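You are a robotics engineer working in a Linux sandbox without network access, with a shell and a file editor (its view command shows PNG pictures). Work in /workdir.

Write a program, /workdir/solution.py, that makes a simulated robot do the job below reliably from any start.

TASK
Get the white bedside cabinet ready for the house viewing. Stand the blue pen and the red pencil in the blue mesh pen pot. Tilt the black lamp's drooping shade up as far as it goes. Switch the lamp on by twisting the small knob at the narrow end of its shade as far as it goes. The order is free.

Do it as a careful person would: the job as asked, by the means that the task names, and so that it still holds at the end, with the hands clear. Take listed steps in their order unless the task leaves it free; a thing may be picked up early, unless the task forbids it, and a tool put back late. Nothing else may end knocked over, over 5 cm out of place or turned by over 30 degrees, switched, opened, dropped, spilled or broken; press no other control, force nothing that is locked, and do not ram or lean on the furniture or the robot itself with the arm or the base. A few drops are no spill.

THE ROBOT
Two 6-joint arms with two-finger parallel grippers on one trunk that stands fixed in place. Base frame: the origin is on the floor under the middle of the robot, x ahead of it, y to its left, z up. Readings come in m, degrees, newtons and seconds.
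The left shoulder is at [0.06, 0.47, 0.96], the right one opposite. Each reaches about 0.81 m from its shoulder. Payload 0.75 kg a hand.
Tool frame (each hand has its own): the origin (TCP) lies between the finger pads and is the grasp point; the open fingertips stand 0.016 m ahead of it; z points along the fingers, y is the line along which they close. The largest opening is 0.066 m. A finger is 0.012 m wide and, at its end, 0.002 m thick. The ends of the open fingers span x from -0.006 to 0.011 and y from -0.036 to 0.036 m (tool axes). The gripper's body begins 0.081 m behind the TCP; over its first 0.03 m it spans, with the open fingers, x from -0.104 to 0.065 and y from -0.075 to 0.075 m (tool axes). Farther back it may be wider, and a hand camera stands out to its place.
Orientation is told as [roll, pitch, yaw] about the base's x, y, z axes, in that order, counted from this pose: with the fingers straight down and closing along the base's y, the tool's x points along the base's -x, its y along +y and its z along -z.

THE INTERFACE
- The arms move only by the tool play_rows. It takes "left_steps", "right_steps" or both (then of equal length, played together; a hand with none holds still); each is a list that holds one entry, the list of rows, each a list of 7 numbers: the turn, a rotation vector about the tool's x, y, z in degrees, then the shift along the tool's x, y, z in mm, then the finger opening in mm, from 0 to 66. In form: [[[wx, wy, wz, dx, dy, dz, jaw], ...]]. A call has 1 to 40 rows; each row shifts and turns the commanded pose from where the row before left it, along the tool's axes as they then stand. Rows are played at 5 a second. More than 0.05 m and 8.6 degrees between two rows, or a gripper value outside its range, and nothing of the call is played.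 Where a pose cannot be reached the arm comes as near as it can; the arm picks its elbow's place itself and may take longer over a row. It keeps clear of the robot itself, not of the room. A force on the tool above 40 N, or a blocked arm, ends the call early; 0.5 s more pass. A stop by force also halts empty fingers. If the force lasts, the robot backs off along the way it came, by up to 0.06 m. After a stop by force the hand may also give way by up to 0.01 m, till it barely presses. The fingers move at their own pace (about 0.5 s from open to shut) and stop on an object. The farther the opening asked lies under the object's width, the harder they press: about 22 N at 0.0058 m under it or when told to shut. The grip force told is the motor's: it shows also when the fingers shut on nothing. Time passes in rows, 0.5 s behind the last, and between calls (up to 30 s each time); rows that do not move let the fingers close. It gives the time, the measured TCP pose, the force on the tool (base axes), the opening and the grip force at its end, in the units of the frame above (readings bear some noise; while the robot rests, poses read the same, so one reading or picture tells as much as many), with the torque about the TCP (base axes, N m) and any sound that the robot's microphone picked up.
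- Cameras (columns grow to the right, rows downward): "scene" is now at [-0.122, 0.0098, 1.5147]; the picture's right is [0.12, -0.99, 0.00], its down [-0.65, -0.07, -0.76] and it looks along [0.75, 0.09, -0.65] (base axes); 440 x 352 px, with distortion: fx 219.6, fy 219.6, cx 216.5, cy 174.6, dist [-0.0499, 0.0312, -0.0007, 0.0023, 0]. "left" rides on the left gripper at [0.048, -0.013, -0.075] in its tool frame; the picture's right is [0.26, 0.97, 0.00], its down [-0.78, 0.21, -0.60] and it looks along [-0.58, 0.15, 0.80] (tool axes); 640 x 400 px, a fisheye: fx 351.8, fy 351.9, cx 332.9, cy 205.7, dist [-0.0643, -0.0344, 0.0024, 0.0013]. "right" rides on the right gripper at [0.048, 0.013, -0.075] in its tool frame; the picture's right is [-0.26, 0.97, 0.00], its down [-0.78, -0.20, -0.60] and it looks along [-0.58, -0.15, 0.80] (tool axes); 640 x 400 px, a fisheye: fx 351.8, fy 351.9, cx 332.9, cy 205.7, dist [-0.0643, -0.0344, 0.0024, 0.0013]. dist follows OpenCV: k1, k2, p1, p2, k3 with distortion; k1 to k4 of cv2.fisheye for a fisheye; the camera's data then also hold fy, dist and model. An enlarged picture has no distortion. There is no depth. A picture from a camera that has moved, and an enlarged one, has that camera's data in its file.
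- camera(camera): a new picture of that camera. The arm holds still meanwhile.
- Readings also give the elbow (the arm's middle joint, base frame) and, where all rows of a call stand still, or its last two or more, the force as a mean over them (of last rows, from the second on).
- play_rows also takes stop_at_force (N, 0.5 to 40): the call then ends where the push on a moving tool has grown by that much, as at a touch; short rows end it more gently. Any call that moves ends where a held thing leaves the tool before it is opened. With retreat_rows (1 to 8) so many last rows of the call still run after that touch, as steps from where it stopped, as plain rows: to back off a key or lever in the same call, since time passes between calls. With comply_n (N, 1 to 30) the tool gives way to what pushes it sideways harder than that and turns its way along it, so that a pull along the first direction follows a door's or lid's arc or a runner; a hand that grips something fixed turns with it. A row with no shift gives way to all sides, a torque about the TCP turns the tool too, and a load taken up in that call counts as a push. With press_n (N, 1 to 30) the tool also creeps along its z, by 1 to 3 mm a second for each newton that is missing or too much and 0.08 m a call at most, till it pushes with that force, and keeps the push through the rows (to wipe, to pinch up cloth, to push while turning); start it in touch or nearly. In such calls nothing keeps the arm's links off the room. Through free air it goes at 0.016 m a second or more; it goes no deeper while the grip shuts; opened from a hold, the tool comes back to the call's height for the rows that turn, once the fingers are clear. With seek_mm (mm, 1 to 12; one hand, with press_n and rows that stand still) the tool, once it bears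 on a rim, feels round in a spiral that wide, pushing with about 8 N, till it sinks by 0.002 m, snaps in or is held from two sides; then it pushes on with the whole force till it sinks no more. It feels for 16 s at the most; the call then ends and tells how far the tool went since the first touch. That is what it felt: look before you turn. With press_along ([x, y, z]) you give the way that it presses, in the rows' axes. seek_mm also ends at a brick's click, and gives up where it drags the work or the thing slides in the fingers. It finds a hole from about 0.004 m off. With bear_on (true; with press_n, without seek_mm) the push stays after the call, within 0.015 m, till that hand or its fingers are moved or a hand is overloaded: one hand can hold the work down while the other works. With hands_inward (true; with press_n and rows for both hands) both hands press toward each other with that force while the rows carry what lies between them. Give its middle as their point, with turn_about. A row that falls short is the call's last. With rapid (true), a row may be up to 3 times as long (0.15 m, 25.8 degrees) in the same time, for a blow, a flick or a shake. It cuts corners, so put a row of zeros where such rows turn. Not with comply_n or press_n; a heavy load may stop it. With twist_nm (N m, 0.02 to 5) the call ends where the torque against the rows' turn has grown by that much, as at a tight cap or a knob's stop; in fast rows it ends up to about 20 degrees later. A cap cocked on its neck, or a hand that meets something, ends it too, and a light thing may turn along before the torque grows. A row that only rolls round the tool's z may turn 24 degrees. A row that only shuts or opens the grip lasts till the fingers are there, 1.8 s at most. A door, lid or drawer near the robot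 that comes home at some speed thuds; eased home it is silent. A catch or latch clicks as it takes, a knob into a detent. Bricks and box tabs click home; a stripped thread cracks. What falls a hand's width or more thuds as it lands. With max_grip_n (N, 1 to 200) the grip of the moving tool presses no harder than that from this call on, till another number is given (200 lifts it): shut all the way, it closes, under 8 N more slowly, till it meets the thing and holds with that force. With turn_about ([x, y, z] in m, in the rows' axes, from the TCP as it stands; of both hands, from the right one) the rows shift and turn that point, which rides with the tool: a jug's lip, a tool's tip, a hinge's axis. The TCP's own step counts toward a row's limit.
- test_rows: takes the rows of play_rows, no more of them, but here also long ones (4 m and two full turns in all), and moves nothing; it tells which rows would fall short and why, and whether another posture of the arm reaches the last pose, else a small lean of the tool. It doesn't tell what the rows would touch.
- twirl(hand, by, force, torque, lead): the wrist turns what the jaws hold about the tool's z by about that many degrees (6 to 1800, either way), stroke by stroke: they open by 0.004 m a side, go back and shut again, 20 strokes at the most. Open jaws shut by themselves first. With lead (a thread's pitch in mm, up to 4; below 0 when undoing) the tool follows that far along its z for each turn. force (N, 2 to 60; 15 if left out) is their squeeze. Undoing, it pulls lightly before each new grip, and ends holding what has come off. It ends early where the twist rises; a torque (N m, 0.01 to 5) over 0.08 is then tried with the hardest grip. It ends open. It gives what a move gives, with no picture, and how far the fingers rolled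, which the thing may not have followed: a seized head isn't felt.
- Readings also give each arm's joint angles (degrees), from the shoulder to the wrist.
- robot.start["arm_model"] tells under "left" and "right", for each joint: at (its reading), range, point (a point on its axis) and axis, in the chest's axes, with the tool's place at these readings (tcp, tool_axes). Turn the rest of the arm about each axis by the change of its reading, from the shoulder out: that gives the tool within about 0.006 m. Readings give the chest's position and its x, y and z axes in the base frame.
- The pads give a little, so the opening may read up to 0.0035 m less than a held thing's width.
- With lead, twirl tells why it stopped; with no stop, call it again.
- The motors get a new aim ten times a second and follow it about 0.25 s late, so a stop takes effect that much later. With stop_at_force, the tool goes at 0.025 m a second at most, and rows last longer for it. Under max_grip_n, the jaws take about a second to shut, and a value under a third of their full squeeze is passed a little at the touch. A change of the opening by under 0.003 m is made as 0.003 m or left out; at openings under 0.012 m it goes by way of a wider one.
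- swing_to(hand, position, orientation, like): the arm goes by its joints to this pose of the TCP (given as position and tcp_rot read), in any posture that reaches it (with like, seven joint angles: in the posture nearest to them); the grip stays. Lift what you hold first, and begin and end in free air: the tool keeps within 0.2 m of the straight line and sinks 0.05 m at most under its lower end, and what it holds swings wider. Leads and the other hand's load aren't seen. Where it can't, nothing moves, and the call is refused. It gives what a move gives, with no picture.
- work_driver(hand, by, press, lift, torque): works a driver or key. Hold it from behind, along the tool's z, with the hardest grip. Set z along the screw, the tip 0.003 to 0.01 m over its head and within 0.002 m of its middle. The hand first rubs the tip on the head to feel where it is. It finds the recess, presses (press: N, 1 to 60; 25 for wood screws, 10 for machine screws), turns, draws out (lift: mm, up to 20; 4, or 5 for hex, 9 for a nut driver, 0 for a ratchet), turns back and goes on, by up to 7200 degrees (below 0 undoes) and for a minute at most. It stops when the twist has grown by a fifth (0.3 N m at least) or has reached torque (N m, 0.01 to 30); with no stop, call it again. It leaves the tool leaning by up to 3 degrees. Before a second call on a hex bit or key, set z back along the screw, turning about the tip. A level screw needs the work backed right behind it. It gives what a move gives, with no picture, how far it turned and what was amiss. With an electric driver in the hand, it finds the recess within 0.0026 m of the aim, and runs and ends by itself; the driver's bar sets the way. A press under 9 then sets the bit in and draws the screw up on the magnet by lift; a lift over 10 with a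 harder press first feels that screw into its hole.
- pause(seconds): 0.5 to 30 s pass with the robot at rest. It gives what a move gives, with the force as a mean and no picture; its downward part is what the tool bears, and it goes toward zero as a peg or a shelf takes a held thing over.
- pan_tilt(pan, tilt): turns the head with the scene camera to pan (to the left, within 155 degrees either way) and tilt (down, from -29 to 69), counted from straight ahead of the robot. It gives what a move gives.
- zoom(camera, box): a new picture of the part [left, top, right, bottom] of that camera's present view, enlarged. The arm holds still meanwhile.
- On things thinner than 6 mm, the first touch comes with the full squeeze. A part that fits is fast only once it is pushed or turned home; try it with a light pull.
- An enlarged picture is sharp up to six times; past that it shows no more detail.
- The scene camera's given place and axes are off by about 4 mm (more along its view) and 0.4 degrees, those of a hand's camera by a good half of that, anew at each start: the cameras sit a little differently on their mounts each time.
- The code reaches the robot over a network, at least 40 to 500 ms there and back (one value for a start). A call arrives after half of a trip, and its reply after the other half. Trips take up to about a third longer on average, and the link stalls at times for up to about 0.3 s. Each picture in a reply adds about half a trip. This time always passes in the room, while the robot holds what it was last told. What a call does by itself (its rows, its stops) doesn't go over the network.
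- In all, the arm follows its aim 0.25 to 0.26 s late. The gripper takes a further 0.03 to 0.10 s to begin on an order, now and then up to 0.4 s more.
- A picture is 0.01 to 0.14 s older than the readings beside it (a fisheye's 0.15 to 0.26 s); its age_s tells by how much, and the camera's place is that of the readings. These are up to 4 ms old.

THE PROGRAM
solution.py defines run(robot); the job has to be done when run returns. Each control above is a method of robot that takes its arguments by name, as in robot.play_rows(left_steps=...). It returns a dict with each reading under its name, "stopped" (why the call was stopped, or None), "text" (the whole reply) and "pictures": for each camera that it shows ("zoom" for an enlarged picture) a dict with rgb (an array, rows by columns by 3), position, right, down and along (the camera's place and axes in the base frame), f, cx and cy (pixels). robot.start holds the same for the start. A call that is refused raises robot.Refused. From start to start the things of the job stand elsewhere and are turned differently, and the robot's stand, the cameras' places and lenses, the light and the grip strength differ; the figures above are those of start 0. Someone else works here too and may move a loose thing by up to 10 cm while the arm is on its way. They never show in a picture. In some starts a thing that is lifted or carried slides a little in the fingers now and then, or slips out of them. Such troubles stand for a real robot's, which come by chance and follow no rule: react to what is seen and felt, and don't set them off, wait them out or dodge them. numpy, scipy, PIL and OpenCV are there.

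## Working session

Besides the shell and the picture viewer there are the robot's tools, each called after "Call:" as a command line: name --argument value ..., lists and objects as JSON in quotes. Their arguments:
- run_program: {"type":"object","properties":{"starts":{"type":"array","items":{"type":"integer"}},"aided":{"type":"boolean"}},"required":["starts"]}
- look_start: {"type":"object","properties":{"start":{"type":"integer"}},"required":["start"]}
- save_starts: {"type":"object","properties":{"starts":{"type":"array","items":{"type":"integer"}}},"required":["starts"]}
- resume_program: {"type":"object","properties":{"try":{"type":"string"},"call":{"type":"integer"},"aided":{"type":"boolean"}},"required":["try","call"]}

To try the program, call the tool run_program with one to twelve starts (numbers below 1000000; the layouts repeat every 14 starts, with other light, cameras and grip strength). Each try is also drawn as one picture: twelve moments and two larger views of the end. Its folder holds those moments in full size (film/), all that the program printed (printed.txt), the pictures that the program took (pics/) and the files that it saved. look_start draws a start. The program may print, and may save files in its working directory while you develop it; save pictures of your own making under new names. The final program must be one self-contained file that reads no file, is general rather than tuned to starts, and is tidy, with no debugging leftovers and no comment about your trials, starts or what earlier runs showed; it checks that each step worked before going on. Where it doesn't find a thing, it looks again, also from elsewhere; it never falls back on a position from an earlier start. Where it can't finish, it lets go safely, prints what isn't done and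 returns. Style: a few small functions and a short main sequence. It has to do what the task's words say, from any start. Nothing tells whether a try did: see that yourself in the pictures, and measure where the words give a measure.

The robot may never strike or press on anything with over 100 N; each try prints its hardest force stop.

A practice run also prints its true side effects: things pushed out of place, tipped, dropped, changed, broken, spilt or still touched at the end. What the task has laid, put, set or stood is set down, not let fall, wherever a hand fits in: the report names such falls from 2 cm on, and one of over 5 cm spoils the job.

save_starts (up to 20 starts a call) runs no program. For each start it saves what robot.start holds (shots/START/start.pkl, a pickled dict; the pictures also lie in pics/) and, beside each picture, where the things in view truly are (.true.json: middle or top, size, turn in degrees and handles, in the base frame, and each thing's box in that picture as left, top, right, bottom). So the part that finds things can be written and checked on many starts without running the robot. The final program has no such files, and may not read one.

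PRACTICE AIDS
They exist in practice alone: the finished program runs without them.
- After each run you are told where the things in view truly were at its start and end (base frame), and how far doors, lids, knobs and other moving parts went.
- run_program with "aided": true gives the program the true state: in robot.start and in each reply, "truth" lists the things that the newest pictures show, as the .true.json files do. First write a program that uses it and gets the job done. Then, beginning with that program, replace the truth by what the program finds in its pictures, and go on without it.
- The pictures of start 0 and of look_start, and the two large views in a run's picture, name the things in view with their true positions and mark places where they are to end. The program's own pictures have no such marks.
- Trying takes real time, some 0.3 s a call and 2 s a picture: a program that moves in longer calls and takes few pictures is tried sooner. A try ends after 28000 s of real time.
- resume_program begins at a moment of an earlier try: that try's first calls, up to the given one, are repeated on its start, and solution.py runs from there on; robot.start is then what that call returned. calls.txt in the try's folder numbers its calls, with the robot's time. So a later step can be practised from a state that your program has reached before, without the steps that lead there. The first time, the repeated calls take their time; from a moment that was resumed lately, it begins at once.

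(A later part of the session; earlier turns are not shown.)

View /workdir/tmp/a.png

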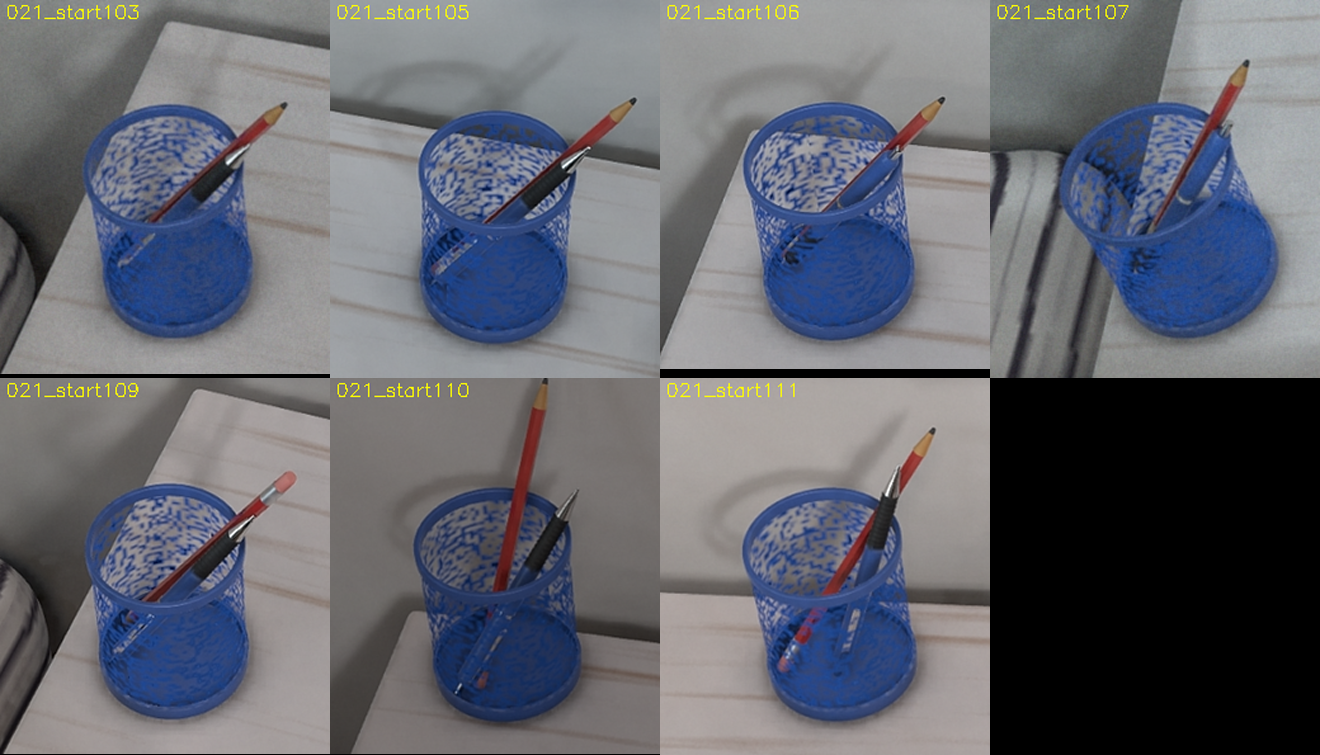

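```bash
cd /workdir/dev; wc -l sol.py; sed -n 1,430p sol.py
```

```text
878 sol.py
"""Tidy the bedside cabinet: raise the lamp's shade, pot the pen and the pencil, switch the lamp on.

The head camera tells where things are. The arms' readings are off by centimetres, so every
contact is aimed afresh with the camera of the hand that makes it.
"""
import itertools
import warnings
from collections import namedtuple
from contextlib import suppress
from functools import partial

import cv2
import numpy as np
from scipy.ndimage import map_coordinates
from scipy.spatial import cKDTree
from scipy.spatial.transform import Rotation

warnings.filterwarnings("ignore", "Gimbal lock")

X, Y, Z = np.eye(3)
DOWN = np.diag([-1.0, 1.0, -1.0])       # tool axes with the fingers straight down
TOP, DEPTH = 0.72, 0.325                # height and depth of the cabinet
RANDOM = np.random.default_rng(0)


class Failed(Exception):
    """A step did not work out."""


def require(condition, complaint):
    if not condition:
        raise Failed(complaint)


# ---------------------------------------------------------------- geometry

def unit(v):
    return v / np.linalg.norm(v, axis=-1, keepdims=True)


def turn(axis, degrees):
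    return Rotation.from_rotvec(axis * np.radians(degrees)).as_matrix()


def frame(z, x):
    """Axes with the given z, and x as near as can be to the given one."""
    z = unit(z)
    x = unit(x - z * (x @ z))
    return np.column_stack([x, np.cross(z, x), z])


def lathe(profile):
    """Points and normals of the surface swept round z by a profile of (z, radius) in mm."""
    corners = np.array(profile) / 1000
    edges = np.diff(corners, axis=0)
    slopes = np.arctan2(-edges[:, 1], edges[:, 0])
    rings = []
    for corner, edge, slope, before in zip(corners, edges, slopes, [slopes[0], *slopes]):
        rings += [(*corner, s) for s in np.arange(before, slope, 0.07)]
        count = int(np.linalg.norm(edge) / 0.003) + 1
        rings += [(*(corner + edge * (i + 0.5) / count), slope) for i in range(count)]
    z, r, slope = np.array(rings).T[:, :, None]
    angle = np.radians(np.arange(0, 360, 4))
    radial = np.column_stack([np.cos(angle), np.sin(angle), 0 * angle])
    points = r[..., None] * radial + z[..., None] * Z
    normals = np.cos(slope)[..., None] * radial + np.sin(slope)[..., None] * Z
    return np.stack([points, normals]).reshape(2, -1, 3)


def cylinder(bottom, top, radius):
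    return lathe([(bottom, radius - 1), (bottom, radius), (top, radius), (top, radius - 1)])


def placed(skin, origin, axes):
    return np.stack([origin + skin[0] @ axes.T, skin[1] @ axes.T])


def tube(path, radius):
    """Points and normals of a tube along a path given in mm."""
    path = np.array(path, float)
    return np.hstack([placed(lathe([(0, radius), (np.linalg.norm(b - a), radius)]), a / 1000, frame(b - a, Y))
                      for a, b in zip(path, path[1:])])


# ---------------------------------------------------------------- the things

def brightness(red, green, blue):
    return np.log((red + green + blue) / 3 + 20)


def matt(*colours):
    """Brightness without the highlights on glossy paint."""
    return cv2.morphologyEx(brightness(*colours), cv2.MORPH_OPEN, cv2.getStructuringElement(cv2.MORPH_ELLIPSE, (9, 9)))


def not_blue(red, green, blue):
    return -2 * np.clip((blue - np.maximum(red, green)) / (blue + 25) - 0.04, 0, 0.3)


def not_red(red, green, blue):
    return -2 * np.clip((red - green - np.abs(green - blue)) / (red + 25) - 0.08, 0, 0.3)


class Thing(namedtuple("Thing", "origin axes tilt", defaults=[np.eye(3), 0])):
    """A thing in a pose. Each kind has a SHAPE, a PLAN (half length and radius of its outline
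    from above) and a tone, the mix of colours in which it looks darker than its surroundings."""

    def at(self, *point):
        return self.origin + self.axes @ point

    def skin(self, chosen=slice(None)):
        return placed(self.SHAPE[:, chosen], self.origin, self.axes)

    def chrome(self, chosen):
        return np.zeros(len(chosen), bool)

    def changed(self, change, about):
        """The thing shifted along (mm) and turned round (degrees) the axes of about, and tilted."""
        spin = turn(about.axes @ change[3:6], 1)
        origin = about.at(*change[:3] / 1000) + spin @ (self.origin - about.origin)
        return type(self)(origin, spin @ self.axes, self.tilt + change[6])

    def carried(self, before, after):
        """The thing, moved along with another from one pose to the next."""
        spin = after.axes @ before.axes.T
        return type(self)(after.origin + spin @ (self.origin - before.origin), spin @ self.axes)


BASE = Thing(np.zeros(3))


class Lamp(Thing):
    """Its x points away from the shade's mouth and its y along the hinge; tilt is the angle of
    the shade's axis from the vertical."""
    PARTS = [lathe([(0, 69), (0, 70), (7.5, 73), (18, 73), (22, 66), (23, 60)]),
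             tube([(30, 0, 50), (30, 0, 100), (31, 0, 140), (19, 0, 189), (4, 0, 226), (-17, 0, 257),
                   (-42, 0, 289)], 5.1),
             lathe([(-149, 57), (-149.4, 58), (-118.5, 52.9), (-97.4, 48.7), (-71.1, 41), (-52, 26.5), (-42.2, 22.4),
                    (-4.9, 22.4), (-0.4, 19), (1.3, 2.3), (9, 2.3), (9.6, 5), (15.5, 5), (17, 0)])]
    SHAPE, PLAN, tone = np.hstack(PARTS), (0, 0.073), staticmethod(matt)
    PART = np.repeat(["base", "stem", "shade"], [part.shape[1] for part in PARTS])
    RAISED = 97.2

    def shade(self):
        """Middle of the shade's narrow end, with z along the knob and x to the underside."""
        axes = self.axes @ turn(Y, self.tilt)
        return Thing(self.at(-0.0451, 0, 0.2968) + axes @ [-0.0232, 0, 0.0284], axes)

    def skin(self, chosen=slice(None)):
        hinged = self.PART[chosen, None] == "shade"
        return np.where(hinged, placed(self.SHAPE[:, chosen], *self.shade()[:2]), super().skin(chosen))

    def chrome(self, chosen):
        return self.PART[chosen] == "stem"


class Pot(Thing):
    RADIUS, HEIGHT = 0.04, 0.098
    SHAPE, PLAN, tone = cylinder(0, 98, 40), (0, 0.04), staticmethod(not_blue)


class Pen(Thing):
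    """The origin is the middle of the blue barrel, and z points to the tip."""
    ENDS, HOLD, SIDE = (-0.05, 0.092), 0.03, 0.01
    SHAPE = lathe([(-41, 2.5), (-41, 3.3), (-36, 4.6), (0, 4.85), (40.5, 4.6), (40.5, 3.6)])
    PLAN, tone = (0.036, 0.005), staticmethod(not_blue)


class Pencil(Thing):
    """The origin is the middle of the red paint, and z runs along it."""
    ENDS, HOLD, SIDE = (-0.086, 0.086), 0.048, -0.014
    SHAPE, PLAN, tone = cylinder(-68, 68, 3.6), (0.065, 0.004), staticmethod(not_red)


# ---------------------------------------------------------------- seeing

def lens(pic):
    return Thing(pic["position"], np.column_stack([pic["right"], pic["down"], pic["along"]]))


def project(pic, points):
    """Pixels of points given in the base frame."""
    local = (points - pic["position"]) @ lens(pic).axes
    across = np.linalg.norm(local[..., :2], axis=-1, keepdims=True) + 1e-9
    angle = np.minimum(np.arctan2(across, local[..., 2:]), 1.3)
    if pic.get("model") == "fisheye":
        radius = angle * np.polyval([*pic["dist"][::-1], 1], angle ** 2)
    else:
        radius = np.tan(angle)
        if "dist" in pic:
            radius *= np.polyval([pic["dist"][1], pic["dist"][0], 1], np.minimum(radius, 1) ** 2)
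    return local[..., :2] * radius / across * [pic["f"], pic.get("fy", pic["f"])] + [pic["cx"], pic["cy"]]


def toned(pic, tone):
    """The picture in one tone, with no value where the hand's own fingers are."""
    image = tone(*cv2.split(cv2.GaussianBlur(pic["rgb"].astype(np.float32), (0, 0), 0.8)))
    for corners in pic.get("fingers", []):
        cv2.fillConvexPoly(image, cv2.convexHull(project(pic, corners).astype(np.int32)), np.nan)
    return image


def sample(image, pixels):
    return map_coordinates(image, np.moveaxis(pixels, -1, 0)[::-1], order=1, cval=np.nan)


def outline(pic, skin, spacing):
    """Indices of evenly spread skin points that stand against the background in the picture."""
    sight = unit(skin[0] - pic["position"])
    distance = np.linalg.norm(skin[0] - pic["position"], axis=1)
    facing = np.abs((sight * skin[1]).sum(1))
    edge = np.argsort(facing)[:np.count_nonzero(facing < 0.04)]
    beside = unit(skin[0, edge] + 0.005 * skin[1, edge] - pic["position"])
    free = cKDTree(sight, balanced_tree=False).query(beside)[0] * distance[edge] > 0.003
    cells = np.round(beside[free] * distance.mean() / spacing)
    return edge[free][np.unique(cells, axis=0, return_index=True)[1]]


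def fit(pic, guess, spread, about):
    """Lay a thing's outline on the picture's edges, first by a narrowing random search round guess,
    then by least squares. Returns the thing and the share of its outline that was found."""
    image, spread = toned(pic, guess.tone), np.array(spread, float)

    def linearised(change, width):
        """Pixels inside and outside the outline, how they move with each number, and which are chrome."""
        edge = outline(pic, guess.changed(change * spread, about).skin(), max(width, 0.002))
        depth = np.minimum(width, np.where(guess.chrome(edge), 0.004, guess.PLAN[1]))[:, None]
        skins = [guess.changed(c * spread, about).skin(edge) for c in [change, *(change + np.eye(7) / 10)]]
        pixels = project(pic, np.array([[points - depth * out, points + width * out] for points, out in skins]))
        return pixels[0], (pixels[1:] - pixels[0]) * 10, guess.chrome(edge)

    def search():
        change, scatter, count = np.zeros(7), 1.5 * np.eye(7), 5000
        for width in np.geomspace(0.01, 0.0015, 10):
            pixels, slopes, chrome = linearised(change, width)
            tries = RANDOM.multivariate_normal(change, scatter, count)
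            inside, outside = sample(image, pixels + np.tensordot(tries - change, slopes, 1)).swapaxes(0, 1)
            contrast = np.nan_to_num(outside - inside)
            found = np.clip(np.where(chrome, np.abs(contrast), contrast) / 0.5, 0, 1).mean(1)
            best = tries[np.argsort(0.002 * (tries ** 2).sum(1) - found)[:50]]
            change, scatter, count = best.mean(0), 1.7 * np.cov(best.T) + 1e-4 * np.eye(7), 600
        return change

    def polish(change):
        for reach in (5, 5, 4, 3, 2, 1.5, 1.5):
            pixels, slopes, chrome = linearised(change, 0.001)
            middle, across = pixels.mean(0), unit(pixels[1] - pixels[0])
            mm = np.maximum(np.linalg.norm(pixels[1] - pixels[0], axis=1) / 2, 1)
            offsets = np.linspace(-reach, reach, 41)[:, None] * mm
            inside, outside = (sample(image, middle + (offsets[..., None] + side) * across) for side in (-1.5, 1.5))
            step = np.nan_to_num(np.where(chrome, np.abs(outside - inside), outside - inside))
            miss, sharp = offsets[step.argmax(0), np.arange(len(mm))], step.max(0) > 0.2
            jacobian, move = (slopes.mean(1) * across).sum(2).T, np.zeros(7)
            for _ in range(5):
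                misfit = (miss - jacobian @ move) / (mm * reach / 3)
                weighted = jacobian.T * sharp * np.where(chrome, 0.2, 1) / (1 + misfit ** 2)
                move = np.linalg.solve(weighted @ jacobian + np.eye(7), weighted @ miss - change)
            change = change + move
        shown = ~np.isnan(sample(image, middle)) & ~chrome
        return (sharp & shown & (np.abs(miss) < mm)).sum() / max(shown.sum(), 40), change

    share, change = max(map(polish, [np.zeros(7), search(), search(), search()]), key=lambda result: result[0])
    return guess.changed(change * spread, about), share


def fingertip_match(pic, hand, slips):
    """How well the open fingertips fit the picture if the camera sits off its told place by each slip."""
    rim = np.array([(11.6, 46.5, -5.7), (7.8, 34.5, 16.3), (7.8, 33, 16.3), (-2.1, 33, 16.3), (-9.7, 35, -5.7)])
    rims = np.array([rim, rim[::-1] * [1, -1, 1]]) / 1000 - slips[:, None, None]
    corners = project(pic, hand.origin + rims @ hand.axes.T)
    points = np.linspace(corners[:, :, :-1], corners[:, :, 1:], 8)[1:-1]
    out = 1.5 * unit(np.diff(corners, axis=2))[..., ::-1] * [-1, 1]
    image = toned(pic, brightness)
    return np.clip(sample(image, points + out) - sample(image, points - out), -0.2, 0.6).mean((0, 2, 3))


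class Room:
    """What has been seen, and what the arms have to keep clear of."""
    GRID = np.stack(np.meshgrid(np.arange(0.2, 0.74, 0.002), np.arange(-0.32, 0.46, 0.002), TOP + 0.004,
                                indexing="ij"), -1)[:, :, 0]
    MIDDLE = np.array([0.44, 0.07, TOP])

    def __init__(self, robot):
        self.robot, self.head = robot, dict(robot.start["pictures"]["scene"], camera="scene")
        self.wall, self.lamp, self.pot, self.twisted, self.lifted = 0.6, None, None, False, set()
        self.left, self.right = Arm(self, "left"), Arm(self, "right")

    def close_up(self, view, centre, size):
        """Enlarged picture that shows size metres round a point of a camera's view."""
        middle = project(view, centre)
        half = np.array([1.25, 1]) * size * view["f"] / np.linalg.norm(centre - view["position"])
        box = np.clip([middle - half, middle + half], 0, view["rgb"].shape[1::-1]).round().astype(int)
        pic = self.robot.zoom(camera=view["camera"], box=box.ravel().tolist())["pictures"]["zoom"]
        return dict(pic, fingers=view.get("fingers", []))

    def views(self):
        """The cabinet from the head and, for as long as more views are asked for, from the hands."""
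        yield self.head
        for arm, x, y, z in ((self.left, 0.44, 0.27, 1.12), (self.left, 0.3, 0.12, 1.08), (self.right, 0.3, -0.2, 1.05)):
            with suppress(Failed):
                arm.look_at(self.MIDDLE + 0.08 * Y * arm.side, [(x, y, z), (x - 0.05, y + 0.04 * arm.side, z)])
                yield arm.picture()
                arm.park()

    def find(self, kind):
        for view in self.views():
            thing = {Lamp: self.lamp_in, Pot: self.pot_in}.get(kind, partial(self.stick_in, kind))(view)
            if thing is not None:
                return thing
        raise Failed(f"the {kind.__name__.lower()} was not found")

    def from_above(self, pic, tone):
        return sample(toned(pic, tone), project(pic, self.GRID))

    def spot(self, pic, kind, ignore=False):
        """The place and direction on the cabinet at which the kind's plan stands out most."""
        image = self.from_above(pic, kind.tone)
        image = np.where(np.isnan(image) | ignore, np.nanmedian(image), image)
        (half, radius), found = kind.PLAN, []
        offsets = np.moveaxis(np.mgrid[-50:51, -50:51, :1][..., 0], 0, -1) * 0.002
        for yaw in range(0, 180 if half else 1, 4):
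            along = turn(Z, yaw) @ X
            gap = np.linalg.norm(offsets - np.clip(offsets @ along, -half, half)[..., None] * along, axis=2) - radius
            inner, outer = gap < 0, np.abs(gap - 0.009) < 0.005
            contrast = cv2.filter2D(image, -1, outer / outer.sum() - inner / inner.sum())
            contrast[self.GRID[..., 0] > self.wall - radius] = 0
            found.append((contrast.max(), self.GRID.reshape(-1, 3)[contrast.argmax()], along))
        return max(found, key=lambda place: place[0])[1:]

    def find_wall(self):
        """The cabinet's top is lighter than the wall behind it and the gap before it."""
        image = self.from_above(self.close_up(self.head, self.MIDDLE, 0.3), brightness)[:, 70:-70]
        drop = np.clip(np.nan_to_num(image[:-4] - image[4:]), -0.15, 0.15).mean(1)
        depth = round(DEPTH / 0.002)
        self.wall = self.GRID[np.argmax(drop[depth:] - drop[:-depth]) + depth + 2, 0, 0] + 0.02

    def lamp_in(self, view):
        foot = self.spot(self.close_up(view, self.MIDDLE, 0.3), Lamp)[0] - [0.012, 0, 0.004]
        pic, askew = self.close_up(view, foot + [0, 0.04, 0.2], 0.23), 0.3 if view is self.head else 3
        guesses = [Lamp(foot, turn(Z, yaw), tilt) for yaw in (-90, -60, -120) for tilt in (40, 80)]
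        for guess in [self.lamp] * (self.lamp is not None) + guesses:
            lamp, share = fit(pic, guess, [12, 12, 3, askew, askew, 15, 15], guess)
            if share > 0.7:
                return lamp

    def pot_in(self, view):
        pot = Pot(self.spot(self.close_up(view, self.MIDDLE, 0.3), Pot)[0] - 0.004 * Z)
        askew = 0.3 if view is self.head else 3
        pot, share = fit(self.close_up(view, pot.at(0, 0, 0.05), 0.12), pot, [15, 15, 2, askew, askew, 0, 0], pot)
        return pot if share > 0.5 else None

    def stick_in(self, kind, view):
        """The pen or the pencil as it lies on the cabinet."""
        pic = self.close_up(view, self.MIDDLE, 0.3)
        heights = np.linspace(0, Pot.HEIGHT, 8)[:, None, None, None] / (pic["position"][2] - TOP)
        sight_lines = self.GRID + heights * (pic["position"] - self.GRID)
        pot = self.pot if view is self.head else self.pot_in(view) or self.pot
        behind_pot = np.linalg.norm((sight_lines - pot.origin)[..., :2], axis=-1).min(0) < Pot.RADIUS + 0.008
        place, along = self.spot(pic, kind, behind_pot)
        pic, stick = self.close_up(view, place, 0.12), kind(place, frame(along, Z))
        stick, share = fit(pic, stick, [1, 4, 8, 4, 0.3, 0, 0], stick)
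        beyond = sample(toned(pic, brightness), project(pic, np.array([stick.at(0, 0, z) for z in (-0.058, 0.058)])))
        if beyond[0] < beyond[1]:                                   # the pen's black grip is next to its tip
            stick = kind(stick.origin, stick.axes @ DOWN)
        return stick if share > 0.45 else None

    def survey(self):
        """With the arms out of the way, see where the lamp and the pot stand."""
        self.left.park()
        self.right.park()
        self.find_wall()
        self.lamp = self.find(Lamp)
        self.pot = self.find(Pot)

    def obstacles(self, mover):
        """Points on the lamp, the pot and the other arm, to look up by nearness."""
        other = self.right if mover is self.left else self.left
        centres, radii = other.balls(other.position[None], other.axes[None])
        return cKDTree(np.vstack([centres[0] + radii[:, None] * way for way in (X, Y, Z, -X, -Y, -Z)]
                                 + [thing.skin()[0, ::7] for thing in (self.lamp, self.pot) if thing]))


# ---------------------------------------------------------------- moving

class Arm:
    """Joints are counted as: turn of the shoulder, slope of the upper arm, bend of the elbow and
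    three angles of the wrist. The wrist always stays bent the same way, so it never flips."""
    UPPER, FORE, HAND = 0.306, 0.3, 0.2
    EASY = np.array([(-140, -30, 45, -150, 30, -150), (140, 72, 135, 150, 110, 150)])
    LIMITS = np.array([(-170, -80, 22, -170, 12, -170), (170, 80, 155, 170, 122, 170)])
    BODY = np.array([(0, 55, -95, 24), (0, -55, -95, 24), (0, 0, -100, 32), (46, 0, -95, 26), (-50, 0, -110, 25),
                     (-88, 0, -115, 28), (0, 0, -150, 38)]) / 1000      # balls: centre and radius
    FINGER = np.array([(0, 3, 10, 6), (0, 6, -15, 10), (0, 10, -50, 17)]) / 1000
    FINGER_HULL = np.array([*itertools.product((-7, 12), (-1.5, 5), [17.5]),
                            *itertools.product((-14, 20), (-1, 44), (-45, -65))]) / 1000
    SLIPS = np.mgrid[-8:8.1:0.5, -6:6.1:0.5, -9:9.1:1].reshape(3, -1).T / 1000

    def __init__(self, room, hand):
        self.robot, self.room, self.hand, self.side = room.robot, room, hand, 1 if hand == "left" else -1
        self.shoulder, self.home = np.array([(0.06, 0.47 * self.side, 0.96), (0.26, 0.42 * self.side, 1.13)])
        self.jaw, self.load, self.clicks = 66, np.empty((0, 4)), 0
        self.read(self.robot.start)
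        self.aim = self.position, self.axes
        pic = self.robot.start["pictures"][hand]
        self.camera = lens(pic).carried(Thing(*self.aim), BASE)
        self.slip_match = fingertip_match(pic, Thing(*self.aim), self.SLIPS) - 500 * (self.SLIPS ** 2).sum(1)

    def read(self, reply):
        self.position, self.opening = np.array(reply[self.hand + "_position"]), reply[self.hand + "_opening"]
        self.axes = Rotation.from_euler("xyz", reply[self.hand + "_tcp_rot"], degrees=True).as_matrix() @ DOWN
        self.posture = reply[self.hand + "_joint angles"]
        self.clicks += "click" in str(reply.get("heard"))
        return reply

    def joints(self, positions, axes):
        reach = positions - self.HAND * axes[:, :, 2] - self.shoulder
        cosine = ((reach ** 2).sum(1) - self.UPPER ** 2 - self.FORE ** 2) / (2 * self.UPPER * self.FORE)
        bend = np.arccos(np.clip(cosine, -1, 1))
        swing = np.arctan2(reach[:, 1], reach[:, 0])
        slope = (np.arctan2(np.hypot(reach[:, 0], reach[:, 1]), reach[:, 2])
                 - np.arctan2(self.FORE * np.sin(bend), self.UPPER + self.FORE * np.cos(bend)))
        forearm = Rotation.from_euler("ZY", np.column_stack([swing, slope + bend]))
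        wrist = (forearm.inv() * Rotation.from_matrix(axes)).as_euler("ZYZ")
        return np.degrees(np.column_stack([swing, slope, bend, wrist]))

    def balls(self, positions, axes):
        """Centres and radii of balls that cover hand, load and forearm in each pose."""
        finger = self.FINGER + [0, self.jaw / 2000, 0, 0]
        hand = np.vstack([finger, finger * [1, -1, 1, 1], self.BODY, self.load])
        upper = Rotation.from_euler("ZY", self.joints(positions, axes)[:, :2], degrees=True).apply(self.UPPER * Z)
```

```bash
cd /workdir/dev; sed -n 430,900p sol.py
```

```text
        upper = Rotation.from_euler("ZY", self.joints(positions, axes)[:, :2], degrees=True).apply(self.UPPER * Z)
        forearm = np.linspace(positions - self.HAND * axes[:, :, 2], self.shoulder + upper, 6, axis=1)
        centres = np.concatenate([positions[:, None] + hand[:, :3] @ axes.swapaxes(1, 2), forearm], axis=1)
        return centres, np.append(hand[:, 3], [0.042] * 6)

    def rate(self, positions, axes, floor=TOP):
        """For each course of poses: how awkward it is, and for each pose the least gap that it leaves
        and by how many degrees it is out of reach."""
        shape, positions, axes = positions.shape[:2], positions.reshape(-1, 3), axes.reshape(-1, 3, 3)
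        centres, radii = self.balls(positions, axes)
        x, y, z = np.moveaxis(centres, -1, 0)
        gaps = np.min([self.room.obstacles(self).query(centres, distance_upper_bound=0.12)[0], z - floor,
                       self.room.wall - x,
                       np.maximum(self.room.wall - 0.05 - x, y + 0.28),                 # window frame
                       np.maximum(x - 0.175, z - 0.833),                                # the robot's own deck
                       np.maximum(np.hypot(x - 0.06, np.abs(y) - 0.47) - 0.07, z - 1)], axis=0) - radii
        joints = self.joints(positions, axes)
        strain = np.abs(joints - np.clip(joints, *self.EASY)) / np.abs(self.LIMITS - self.EASY).min(0)
        excess = np.abs(joints - np.clip(joints, *self.LIMITS)).max(1)
        cost = ((np.maximum(0.05 - gaps, 0) / 0.025) ** 4).sum(1) + (strain ** 2).sum(1) + 300 * excess
        return cost.reshape(shape).mean(1), gaps.min(1).reshape(shape), excess.reshape(shape)

    def choose(self, options, course, dislike=lambda *option: 0, floor=TOP):
        """The option whose course of poses suits the arm best."""
        options = list(options)
        courses = [course(*option) for option in options]
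        cost, _, excess = self.rate(*(np.array([[pose[i] for pose in c] for c in courses]) for i in (0, 1)), floor)
        best = np.argmin(cost + [dislike(*option) for option in options])
        require(excess[best].max() < 2, f"it is out of the {self.hand} arm's reach")
        return options[best]

    def play(self, rows, **how):
        for first in range(0, len(rows), 40):
            steps = [[[float(value) for value in row] for row in rows[first:first + 40]]]
            reply = self.read(self.robot.play_rows(**{self.hand + "_steps": steps}, **how))
            if reply["stopped"] or "press_n" in how:
                self.aim = self.position, self.axes
            require(not reply["stopped"], reply["stopped"])
        return reply

    def follow(self, poses, step, **how):
        """Straight from pose to pose."""
        rows = []
        for position, axes in poses:
            (before, held), self.aim = self.aim, (position, axes)
            spin = Rotation.from_matrix(held.T @ axes).as_rotvec(degrees=True)
            count = int(max(np.linalg.norm(position - before) / step, np.linalg.norm(spin) / 7)) + 1
            shift = (position - before) * 1000 / count
            rows += [[*spin / count, *shift @ held @ turn(spin, i / count), self.jaw] for i in range(count)]
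        return self.play(rows, **how)

    def move(self, position, axes, within=0.0015):
        """Straight to a pose, aiming beyond it as far as the soft joints stop short of it."""
        lead, twist = np.zeros(3), np.zeros(3)
        for _ in range(14):
            self.follow([(position + lead, turn(twist, 1) @ axes)] * 2, step=0.01)
            if np.linalg.norm(position - self.position) < within:
                return
            lead = np.clip(lead + position - self.position, -0.014, [0.014, 0.014, 0.032])
            twist = np.clip(twist + Rotation.from_matrix(axes @ self.axes.T).as_rotvec(degrees=True), -3, 3)
        require(np.linalg.norm(position - self.position) < within + 0.008, f"the {self.hand} hand did not get there")

    def travel(self, position, axes):
        """To a pose through free air, bending the way round whatever is near it."""
        ends = self.joints(np.array([self.position, position]), np.array([self.axes, axes]))
        count = int(max(np.linalg.norm(position - self.position) / 0.02, np.ptp(ends, axis=0).max() / 6)) + 4
        joints, line = np.linspace(*ends, count), np.linspace(self.position, position, count)
        turns = (Rotation.from_euler("ZY", np.column_stack([joints[:, 0], joints[:, 1] + joints[:, 2]]), degrees=True)
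                 * Rotation.from_euler("ZYZ", joints[:, 3:], degrees=True)).as_matrix()
        waves = np.sin(np.outer(np.linspace(0, np.pi, count), [1, 2, 3])) / [1, 2, 3]
        tries = np.zeros((1, 3, 3))
        for scatter in (0.1, 0.07, 0.05, 0.03, 0.02, 0.01):
            tries = np.vstack([tries, RANDOM.choice(tries, 100) + RANDOM.normal(0, scatter, (100, 3, 3))])
            cost, gaps, excess = self.rate(line + waves @ tries, np.tile(turns, (len(tries), 1, 1, 1)))
            best = np.argsort(cost + 30 * (tries ** 2).sum((1, 2)))[:5]
            tries, gaps, excess = tries[best], gaps[best[0]], excess[best[0]]
        require(gaps.min() > min(gaps[0], gaps[-1], 0.03) - 0.012 and excess.max() < excess[0] + 3,
                f"the {self.hand} hand has no free way")
        self.follow(zip((line + waves @ tries[0])[1:], turns[1:]), step=0.03)
        self.move(position, axes, within=0.006)

    def grip(self, jaw, force=200):
        self.jaw = jaw
        self.play([[0, 0, 0, 0, 0, 0, jaw]], max_grip_n=force)

    def press(self, way, force, seconds, **how):
        rows = [[0, 0, 0, 0, 0, 0, self.jaw]] * round(5 * seconds)
        self.play(rows, press_n=force, press_along=(way @ self.axes).tolist(), **how)

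    def relax(self):
        """Stop pressing: aim at the very pose that the hand is in, but for its sag."""
        orientation = Rotation.from_matrix(self.axes @ DOWN).as_euler("xyz", degrees=True)
        self.aim = self.position + 0.008 * Z, self.axes
        self.read(self.robot.swing_to(hand=self.hand, position=self.aim[0].tolist(),
                                      orientation=orientation.tolist(), like=self.posture))

    def back_off(self, distance):
        self.move(self.position - distance * self.axes[:, 2], self.axes, within=0.01)

    def parked(self):
        return np.linalg.norm(self.position - self.home) < 0.02

    def park(self):
        if not self.parked():
            self.travel(self.home, DOWN)

    def look_at(self, target, places):
        """Bring the camera to one of the places, with the target upright between the open fingers."""
        def pose(place, roll):
            eye = Thing(np.array(place), frame(target - place, np.cross(target - place, Z)) @ turn(Z, roll))
            return BASE.carried(self.camera, eye)[:2]

        self.grip(66)
        self.travel(*pose(*self.choose(itertools.product(places, (0, 180)), lambda *style: [pose(*style)])))

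    def picture(self):
        """A picture from this hand, its camera's place set right by where it shows the fingertips."""
        pic = self.robot.camera(camera=self.hand)["pictures"][self.hand]
        if self.opening > 0.065:
            self.slip_match += fingertip_match(pic, Thing(self.position, self.axes), self.SLIPS)
        hulls = [(self.FINGER_HULL + Y * self.opening / 2) * [1, side, 1] for side in (1, -1)]
        return dict(pic, camera=self.hand, position=pic["position"] + self.axes @ self.SLIPS[self.slip_match.argmax()],
                    fingers=[self.position + hull @ self.axes.T for hull in hulls])

    def sight(self, thing, spread, leeway=0.1):
        """The thing as this hand's camera has it, which takes in the errors of the arm's readings."""
        seen, share = fit(self.picture(), thing, spread, Thing(self.position))
        require(share > 0.45 and np.linalg.norm(seen.origin - thing.origin) < leeway,
                f"the {self.hand} hand does not see the {type(thing).__name__.lower()} where it was")
        return seen


# ---------------------------------------------------------------- the lamp

ROUGH = np.array([14, 14, 12, 3.5, 3.5, 3.5, 0.5])      # how far a hand may be from where it is read


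def stem_pose(lamp, back, yaw, pitch):
    axes = lamp.axes @ turn(Z, yaw) @ turn(Y, -pitch) @ frame(-X, -Z)
    return lamp.at(0.03, 0, 0.145) - back * axes[:, 2], axes


def lifting_pose(lamp, tilt, gap, back, yaw, pitch):
    """The fingers under the shade, at a gap from it."""
    shade = lamp._replace(tilt=tilt).shade()
    axes = lamp.axes @ turn(Y, (tilt - 90) / 2) @ turn(Z, yaw) @ turn(X, -pitch) @ frame(Y, -Z)
    return shade.at(0.059 + gap, 0, -0.12) - back * axes[:, 2], axes


def hold_stem(arm, lamp):
    arm.grip(66)
    style = arm.choose(itertools.product((-5, -15, -25, -35), (15, 23, 30)),
                       lambda *style: [stem_pose(lamp, back, *style) for back in (0.09, 0)],
                       lambda yaw, pitch: (yaw / 15) ** 2)
    arm.travel(*stem_pose(lamp, 0.09, *style))
    seen = arm.sight(lamp, ROUGH)
    arm.move(*stem_pose(seen, 0.035, *style))
    seen = arm.sight(seen, ROUGH / 3)
    arm.move(*stem_pose(seen, 0, *style))
    arm.grip(0)
    require(0.005 < arm.opening < 0.016, "the lamp's stem is not in the fingers")
    arm.press(-Z, 10, 2, bear_on=True)


def push_shade_up(arm, lamp):
    arm.grip(66)
    style = arm.choose(itertools.product((0, -10, -20, -30), (0, 10, 20)),
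                       lambda *style: [lifting_pose(lamp, lamp.tilt, 0.035, back, *style) for back in (0.11, 0)]
                       + [lifting_pose(lamp, Lamp.RAISED, 0, 0, *style)])
    arm.travel(*lifting_pose(lamp, lamp.tilt, 0.035, 0.11, *style))
    seen = arm.sight(lamp, ROUGH)
    arm.grip(0)
    arm.move(*lifting_pose(seen, lamp.tilt, 0.025, 0.08, *style), within=0.004)
    arm.move(*lifting_pose(seen, lamp.tilt, 0.025, 0, *style), within=0.004)
    sweep = [lifting_pose(seen, tilt, 0, 0, *style) for tilt in np.linspace(lamp.tilt, Lamp.RAISED, 9)]
    arm.follow([(position + 0.015 * Z, axes) for position, axes in sweep], step=0.006)
    arm.press(Z, 8, 5)
    arm.relax()
    arm.move(*lifting_pose(seen, Lamp.RAISED, 0.025, 0, *style), within=0.008)
    arm.move(*lifting_pose(seen, Lamp.RAISED, 0.025, 0.11, *style), within=0.02)


def shade_is_up(room):
    return room.lamp.tilt > Lamp.RAISED - 3


def raise_shade(room):
    """The hinge is stiff and the lamp light, so one hand holds the stem while the other pushes."""
    hold_stem(room.right, room.lamp)
    push_shade_up(room.left, room.lamp)
    room.lamp = room.lamp._replace(tilt=Lamp.RAISED)
    room.right.relax()
    room.right.grip(66)
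    room.right.back_off(0.09)


def knob_pose(lamp, back, aside):
    shade = lamp.shade()
    axes = shade.axes @ turn(Z, -45) @ frame(-Z, X)
    return shade.at(0.001, 0, 0.023 + back) + aside * axes[:, 0], axes


def straddle_knob(arm, lamp):
    """Look and move until the knob is between the open fingertips."""
    for _ in range(4):
        arm.move(*knob_pose(lamp, 0, 0), within=0.001)
        lamp = arm.sight(lamp, ROUGH / 4)
        miss = (knob_pose(lamp, 0, 0)[0] - arm.position) @ arm.axes
        print("   KNOB", (miss * 1000).round(1))
        if np.abs(miss).max() < 0.0016:
            return lamp
    raise Failed("the fingers do not come to rest round the knob")


def twist_knob(arm):
    """One stroke of 60 degrees, with a grip so light that it slips at the knob's stop."""
    arm.grip(0, 12)
    require(0.006 < arm.opening < 0.013, "the knob is not in the fingers")
    arm.follow([(arm.aim[0], arm.aim[1] @ turn(Z, -60))], step=0.01)
    require(arm.opening > 0.006, "the knob slid out of the fingers")
    arm.grip(66)


def switch_on(room):
    """The switch clicks half way, so a stroke without a click that follows a whole one ends at the stop."""
    arm = room.right
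    arm.grip(66)
    arm.travel(*knob_pose(room.lamp, 0.06, 0.07))
    seen = arm.sight(room.lamp, ROUGH)
    arm.move(*knob_pose(seen, 0.03, 0.04), within=0.004)
    seen = arm.sight(seen, ROUGH / 3)
    arm.move(*knob_pose(seen, 0.015, 0), within=0.003)
    seen = arm.sight(seen, ROUGH / 4)
    for _ in range(3):
        seen, clicked = straddle_knob(arm, seen), arm.clicks
        twist_knob(arm)
        if clicked:
            break
    arm.back_off(0.06)
    room.twisted = True


def lamp_is_on(room):
    """Lit, the inside of the shade is the brightest thing in the room."""
    if not room.twisted:
        return False
    shade = room.lamp.shade()
    room.left.look_at(shade.at(0, 0, -0.12), itertools.product((0.28, 0.34), (0.32, 0.38), (1.05, 1.12)))
    pic, mouth = room.left.picture(), placed(lathe([(-149, 0), (-149, 58)]), *shade[:2])[0]
    grey = pic["rgb"].mean(2)
    print("   LIT", np.nanpercentile(sample(grey, project(pic, mouth)), 75) / np.percentile(grey, 99.5))
    return np.nanpercentile(sample(grey, project(pic, mouth)), 75) > 0.93 * np.percentile(grey, 99.5)


# ---------------------------------------------------------------- pen and pencil

def pot_from_side(room):
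    """A picture from the right hand, which keeps watch beside the pot, and the pot as it shows there."""
    pic = room.close_up(room.right.picture(), room.pot.at(0, 0, 0.12), 0.19)
    seen, share = fit(pic, room.pot, ROUGH, Thing(room.right.position))
    require(share > 0.5, "the right hand does not see the pot where it was")
    return pic, seen


def grasp_pose(stick, back, way, slope, lean):
    """Fingertips round the stick near one end, sloping toward the other, which lies along way * z."""
    along = way * stick.axes[:, 2]
    axes = turn(along, lean) @ frame(-Z + along * along[2], -along) @ turn(Y, slope - 90)
    return stick.at(0, 0, stick.ENDS[way < 0] + way * stick.HOLD) - (0.012 + back) * axes[:, 2], axes


def touch_down(arm, stick, style):
    """Straddle the stick and lower the fingertips onto the cabinet; that tells its height, too."""
    position, axes = grasp_pose(stick, 0, *style)
    arm.move(position + 0.012 * Z, axes, within=0.003)
    arm.press(-Z, 3, 6)
    arm.relax()
    print("   TOUCH", type(stick).__name__, style, ((arm.position - position) * 1000).round(1))
    stick = stick._replace(origin=stick.origin + (arm.position[2] - position[2]) * Z)
    return arm.sight(stick, [8, 8, 0, 2, 2, 2, 0], leeway=0.02)


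def pick_up(room, stick):
    """Returns the stick's pose in the tool's axes."""
    arm, pot = room.left, pot_from_side(room)[1]
    arm.grip(66)
    style = arm.choose(itertools.product((1, -1), (48, 55, 62, 69, 76), (0, -8, 8, -16, 16, -24, 24)),
                       lambda *style: [grasp_pose(stick, back, *style) for back in (0.07, 0.035, 0)],
                       lambda way, slope, lean: ((slope - 65) / 12) ** 2 + (lean / 7) ** 2, floor=TOP - 0.035)
    arm.travel(*grasp_pose(stick, 0.12, *style))
    require(np.linalg.norm(pot_from_side(room)[1].origin - pot.origin) < 0.012, "the pot has been moved")
    seen = arm.sight(stick._replace(origin=stick.origin + 0.005 * Z), [16, 16, 0, 2, 2, 4, 0])
    arm.move(*grasp_pose(seen, 0.04, *style), within=0.004)
    seen = arm.sight(seen, [8, 8, 0, 2, 2, 2, 0], leeway=0.02)
    arm.grip(36)
    for _ in range(3):
        seen = touch_down(arm, seen, style)
        miss = np.abs((grasp_pose(seen, 0, *style)[0] - arm.position) @ arm.axes)
        print("   MISS", (miss * 1000).round(1))
        if miss.max() < 0.008:
            break
    held = seen.carried(Thing(arm.position, arm.axes), BASE)
    arm.grip(0)
    require(0.003 < arm.opening < 0.015, "the fingers closed on nothing")
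    held = held._replace(origin=held.origin * [1, 0, 1], axes=frame(held.axes[:, 2] * [1, 0, 1], Y))
    arm.load = np.array([[*held.at(0, 0, z), 0.008] for z in np.linspace(*held.ENDS, 7)])
    arm.source = arm.position, arm.axes
    room.lifted.add(type(stick))
    arm.back_off(0.07)
    return held


def lower_end(held):
    """The free end of a stick in the tool's axes, with z pointing out of it."""
    near, far = sorted((held.at(0, 0, z) for z in held.ENDS), key=np.linalg.norm)
    return Thing(far, frame(far - near, Z))


def potting_pose(pot, held, height, yaw):
    """The stick's lower end at a height over the pot's floor. Each stick has its own side of the pot,
    and leans away from the hand as it goes in."""
    axes = turn(Z, yaw) @ turn(Y, np.interp(height, [0, Pot.HEIGHT], [15, 5])) @ frame(-Z, X)
    middle = pot.origin + 0.05 * Z + held.SIDE * axes[:, 1]
    return BASE.carried(lower_end(held), Thing(middle + (height - 0.05) * axes[:, 2] / axes[2, 2], axes))[:2]


def side_view(room):
    """A picture from the right hand, with the camera's place corrected by the pot."""
    pic, seen = pot_from_side(room)
    eye = lens(pic).carried(seen, room.pot)
    return dict(pic, position=eye.origin, fingers=[], **dict(zip(("right", "down", "along"), eye.axes.T)))


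def locate_held(room, held):
    """Where the stick really is, from two sides; again in the tool's axes."""
    hand = Thing(room.left.position, room.left.axes)
    stick = held.carried(BASE, hand)
    front, side = room.close_up(room.head, stick.origin, 0.14), side_view(room)
    for pic, shift, spin in ((front, 16, 12), (side, 14, 8), (front, 4, 2)):
        about = Thing(stick.origin, frame(stick.origin - pic["position"], Z))
        stick, share = fit(pic, stick, [shift, shift, 0, 0, 0, spin, 0], about)
        require(share > 0.35, "it is not seen in the hand")
    print("   STICK", stick.at(0, 0, np.mean(stick.ENDS)), stick.axes[:, 2])
    return stick.carried(hand, BASE)


def hang_over_pot(room, held):
    """Bring the stick's lower end just above the pot, until both cameras show it there."""
    arm, pot = room.left, None
    for _ in range(6):
        if pot is None or np.linalg.norm(room.pot.origin - pot.origin) > 0.02:
            pot = room.pot
            yaw, = arm.choose(itertools.product(range(-150, 1, 15)),
                              lambda yaw: [potting_pose(pot, held, height, yaw) for height in (0.15, 0.12, 0)],
                              lambda yaw: ((yaw + 90) / 40) ** 2, floor=TOP - 0.04)
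            arm.travel(*potting_pose(pot, held, 0.145, yaw))
        else:
            arm.move(*potting_pose(room.pot, held, 0.115, yaw), within=0.004)
        room.pot = room.pot_in(room.head) or room.pot
        held = locate_held(room, held)
        miss = potting_pose(room.pot, held, 0.115, yaw)[0] - arm.position
        if np.linalg.norm(miss) < 0.012:
            return held, yaw
    raise Failed("it does not come to hang over the pot")


def set_down(arm):
    """Lower what the hand holds until it is borne, and leave it there."""
    arm.press(-Z, 2, 3)
    arm.relax()
    arm.grip(30)
    arm.load = np.empty((0, 4))
    arm.move(arm.position + 0.04 * Z - 0.05 * arm.axes[:, 2], arm.axes, within=0.02)


def put_in_pot(kind, room):
    stick = room.find(kind)
    room.right.look_at(room.pot.at(0, 0, 0.12), itertools.product((0.24, 0.28), (-0.24, -0.18), (0.92, 0.97)))
    room.pot = room.pot_in(room.head) or room.pot
    held, yaw = hang_over_pot(room, pick_up(room, stick))
    for height in (0.105, 0.06, 0.015):
        room.left.move(*potting_pose(room.pot, held, height, yaw), within=0.005)
    print("   FLOOR at", potting_pose(room.pot, held, 0, yaw)[0])
    set_down(room.left)


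def is_in_pot(kind, room):
    """In the pot's mouth the pencil shows as a red bar, and the pen as an even one before the mottled mesh."""
    if kind not in room.lifted:
        return False
    middles = np.mgrid[-30:31:2, -30:31:2, :1].T.reshape(-1, 1, 1, 3)
    bar = np.moveaxis(np.mgrid[-9:10:2, -2:3:2, :1][..., 0], 0, -1)
    bars = np.vstack([middles + bar @ turn(Z, yaw) for yaw in range(0, 180, 8)]) / 1000
    bars = bars[np.linalg.norm(bars, axis=-1).max((1, 2)) < Pot.RADIUS - 0.007]
    pic = room.close_up(room.head, room.pot.at(0, 0, Pot.HEIGHT / 2), 0.12)
    pixels = project(pic, room.pot.at(0, 0, Pot.HEIGHT) + bars)
    red = (sample(toned(pic, not_red), pixels) < -0.15).mean((1, 2))
    mottle = np.abs(np.diff(sample(toned(pic, lambda red, green, blue: blue - red), pixels), axis=1)).mean((1, 2))
    print("   INPOT", kind.__name__, red.max().round(2), (mottle[red < 0.05].min() / np.median(mottle)).round(2))
    return red.max() > 0.25 if kind is Pencil else mottle[red < 0.05].min() < np.median(mottle) / 4


# ---------------------------------------------------------------- the job

def let_go(arm):
    """After a mishap: lay a held stick back where it came from, open the hand and draw it back."""
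    troubles = Failed, arm.robot.Refused
    with suppress(*troubles):
        arm.grip(arm.jaw)
        if len(arm.load) and arm.opening > 0.003:
            with suppress(*troubles):
                arm.travel(arm.source[0] - 0.07 * arm.source[1][:, 2], arm.source[1])
                arm.move(arm.source[0] + 0.015 * Z, arm.source[1], within=0.005)
            set_down(arm)
    arm.load = np.empty((0, 4))
    if not arm.parked():
        for step in (arm.relax, partial(arm.grip, 66), partial(arm.back_off, 0.06)):
            with suppress(*troubles):
                step()


def accomplish(room, name, is_done, do):
    """Look, act and look again, until the step is seen to be done."""
    for tries_left in range(4, -1, -1):
        try:
            room.survey()
            if is_done(room):
                return True
            if tries_left:
                do(room)
        except (Failed, room.robot.Refused) as trouble:
            print(f"{name}: {trouble}")
            let_go(room.left)
            let_go(room.right)
    return False


def run(robot):
    room = Room(robot)
    steps = [("raising the shade", shade_is_up, raise_shade),
             ("standing the pen in the pot", partial(is_in_pot, Pen), partial(put_in_pot, Pen)),
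             ("standing the pencil in the pot", partial(is_in_pot, Pencil), partial(put_in_pot, Pencil)),
             ("switching the lamp on", lamp_is_on, switch_on)]
    for _ in range(2):                      # a later step may have undone an earlier one
        undone = [step[0] for step in steps if not accomplish(room, *step)]
    for arm in (room.left, room.right):
        with suppress(Failed, robot.Refused):
            arm.park()
    print("Not done: " + ", ".join(undone) if undone else "All done.")
```

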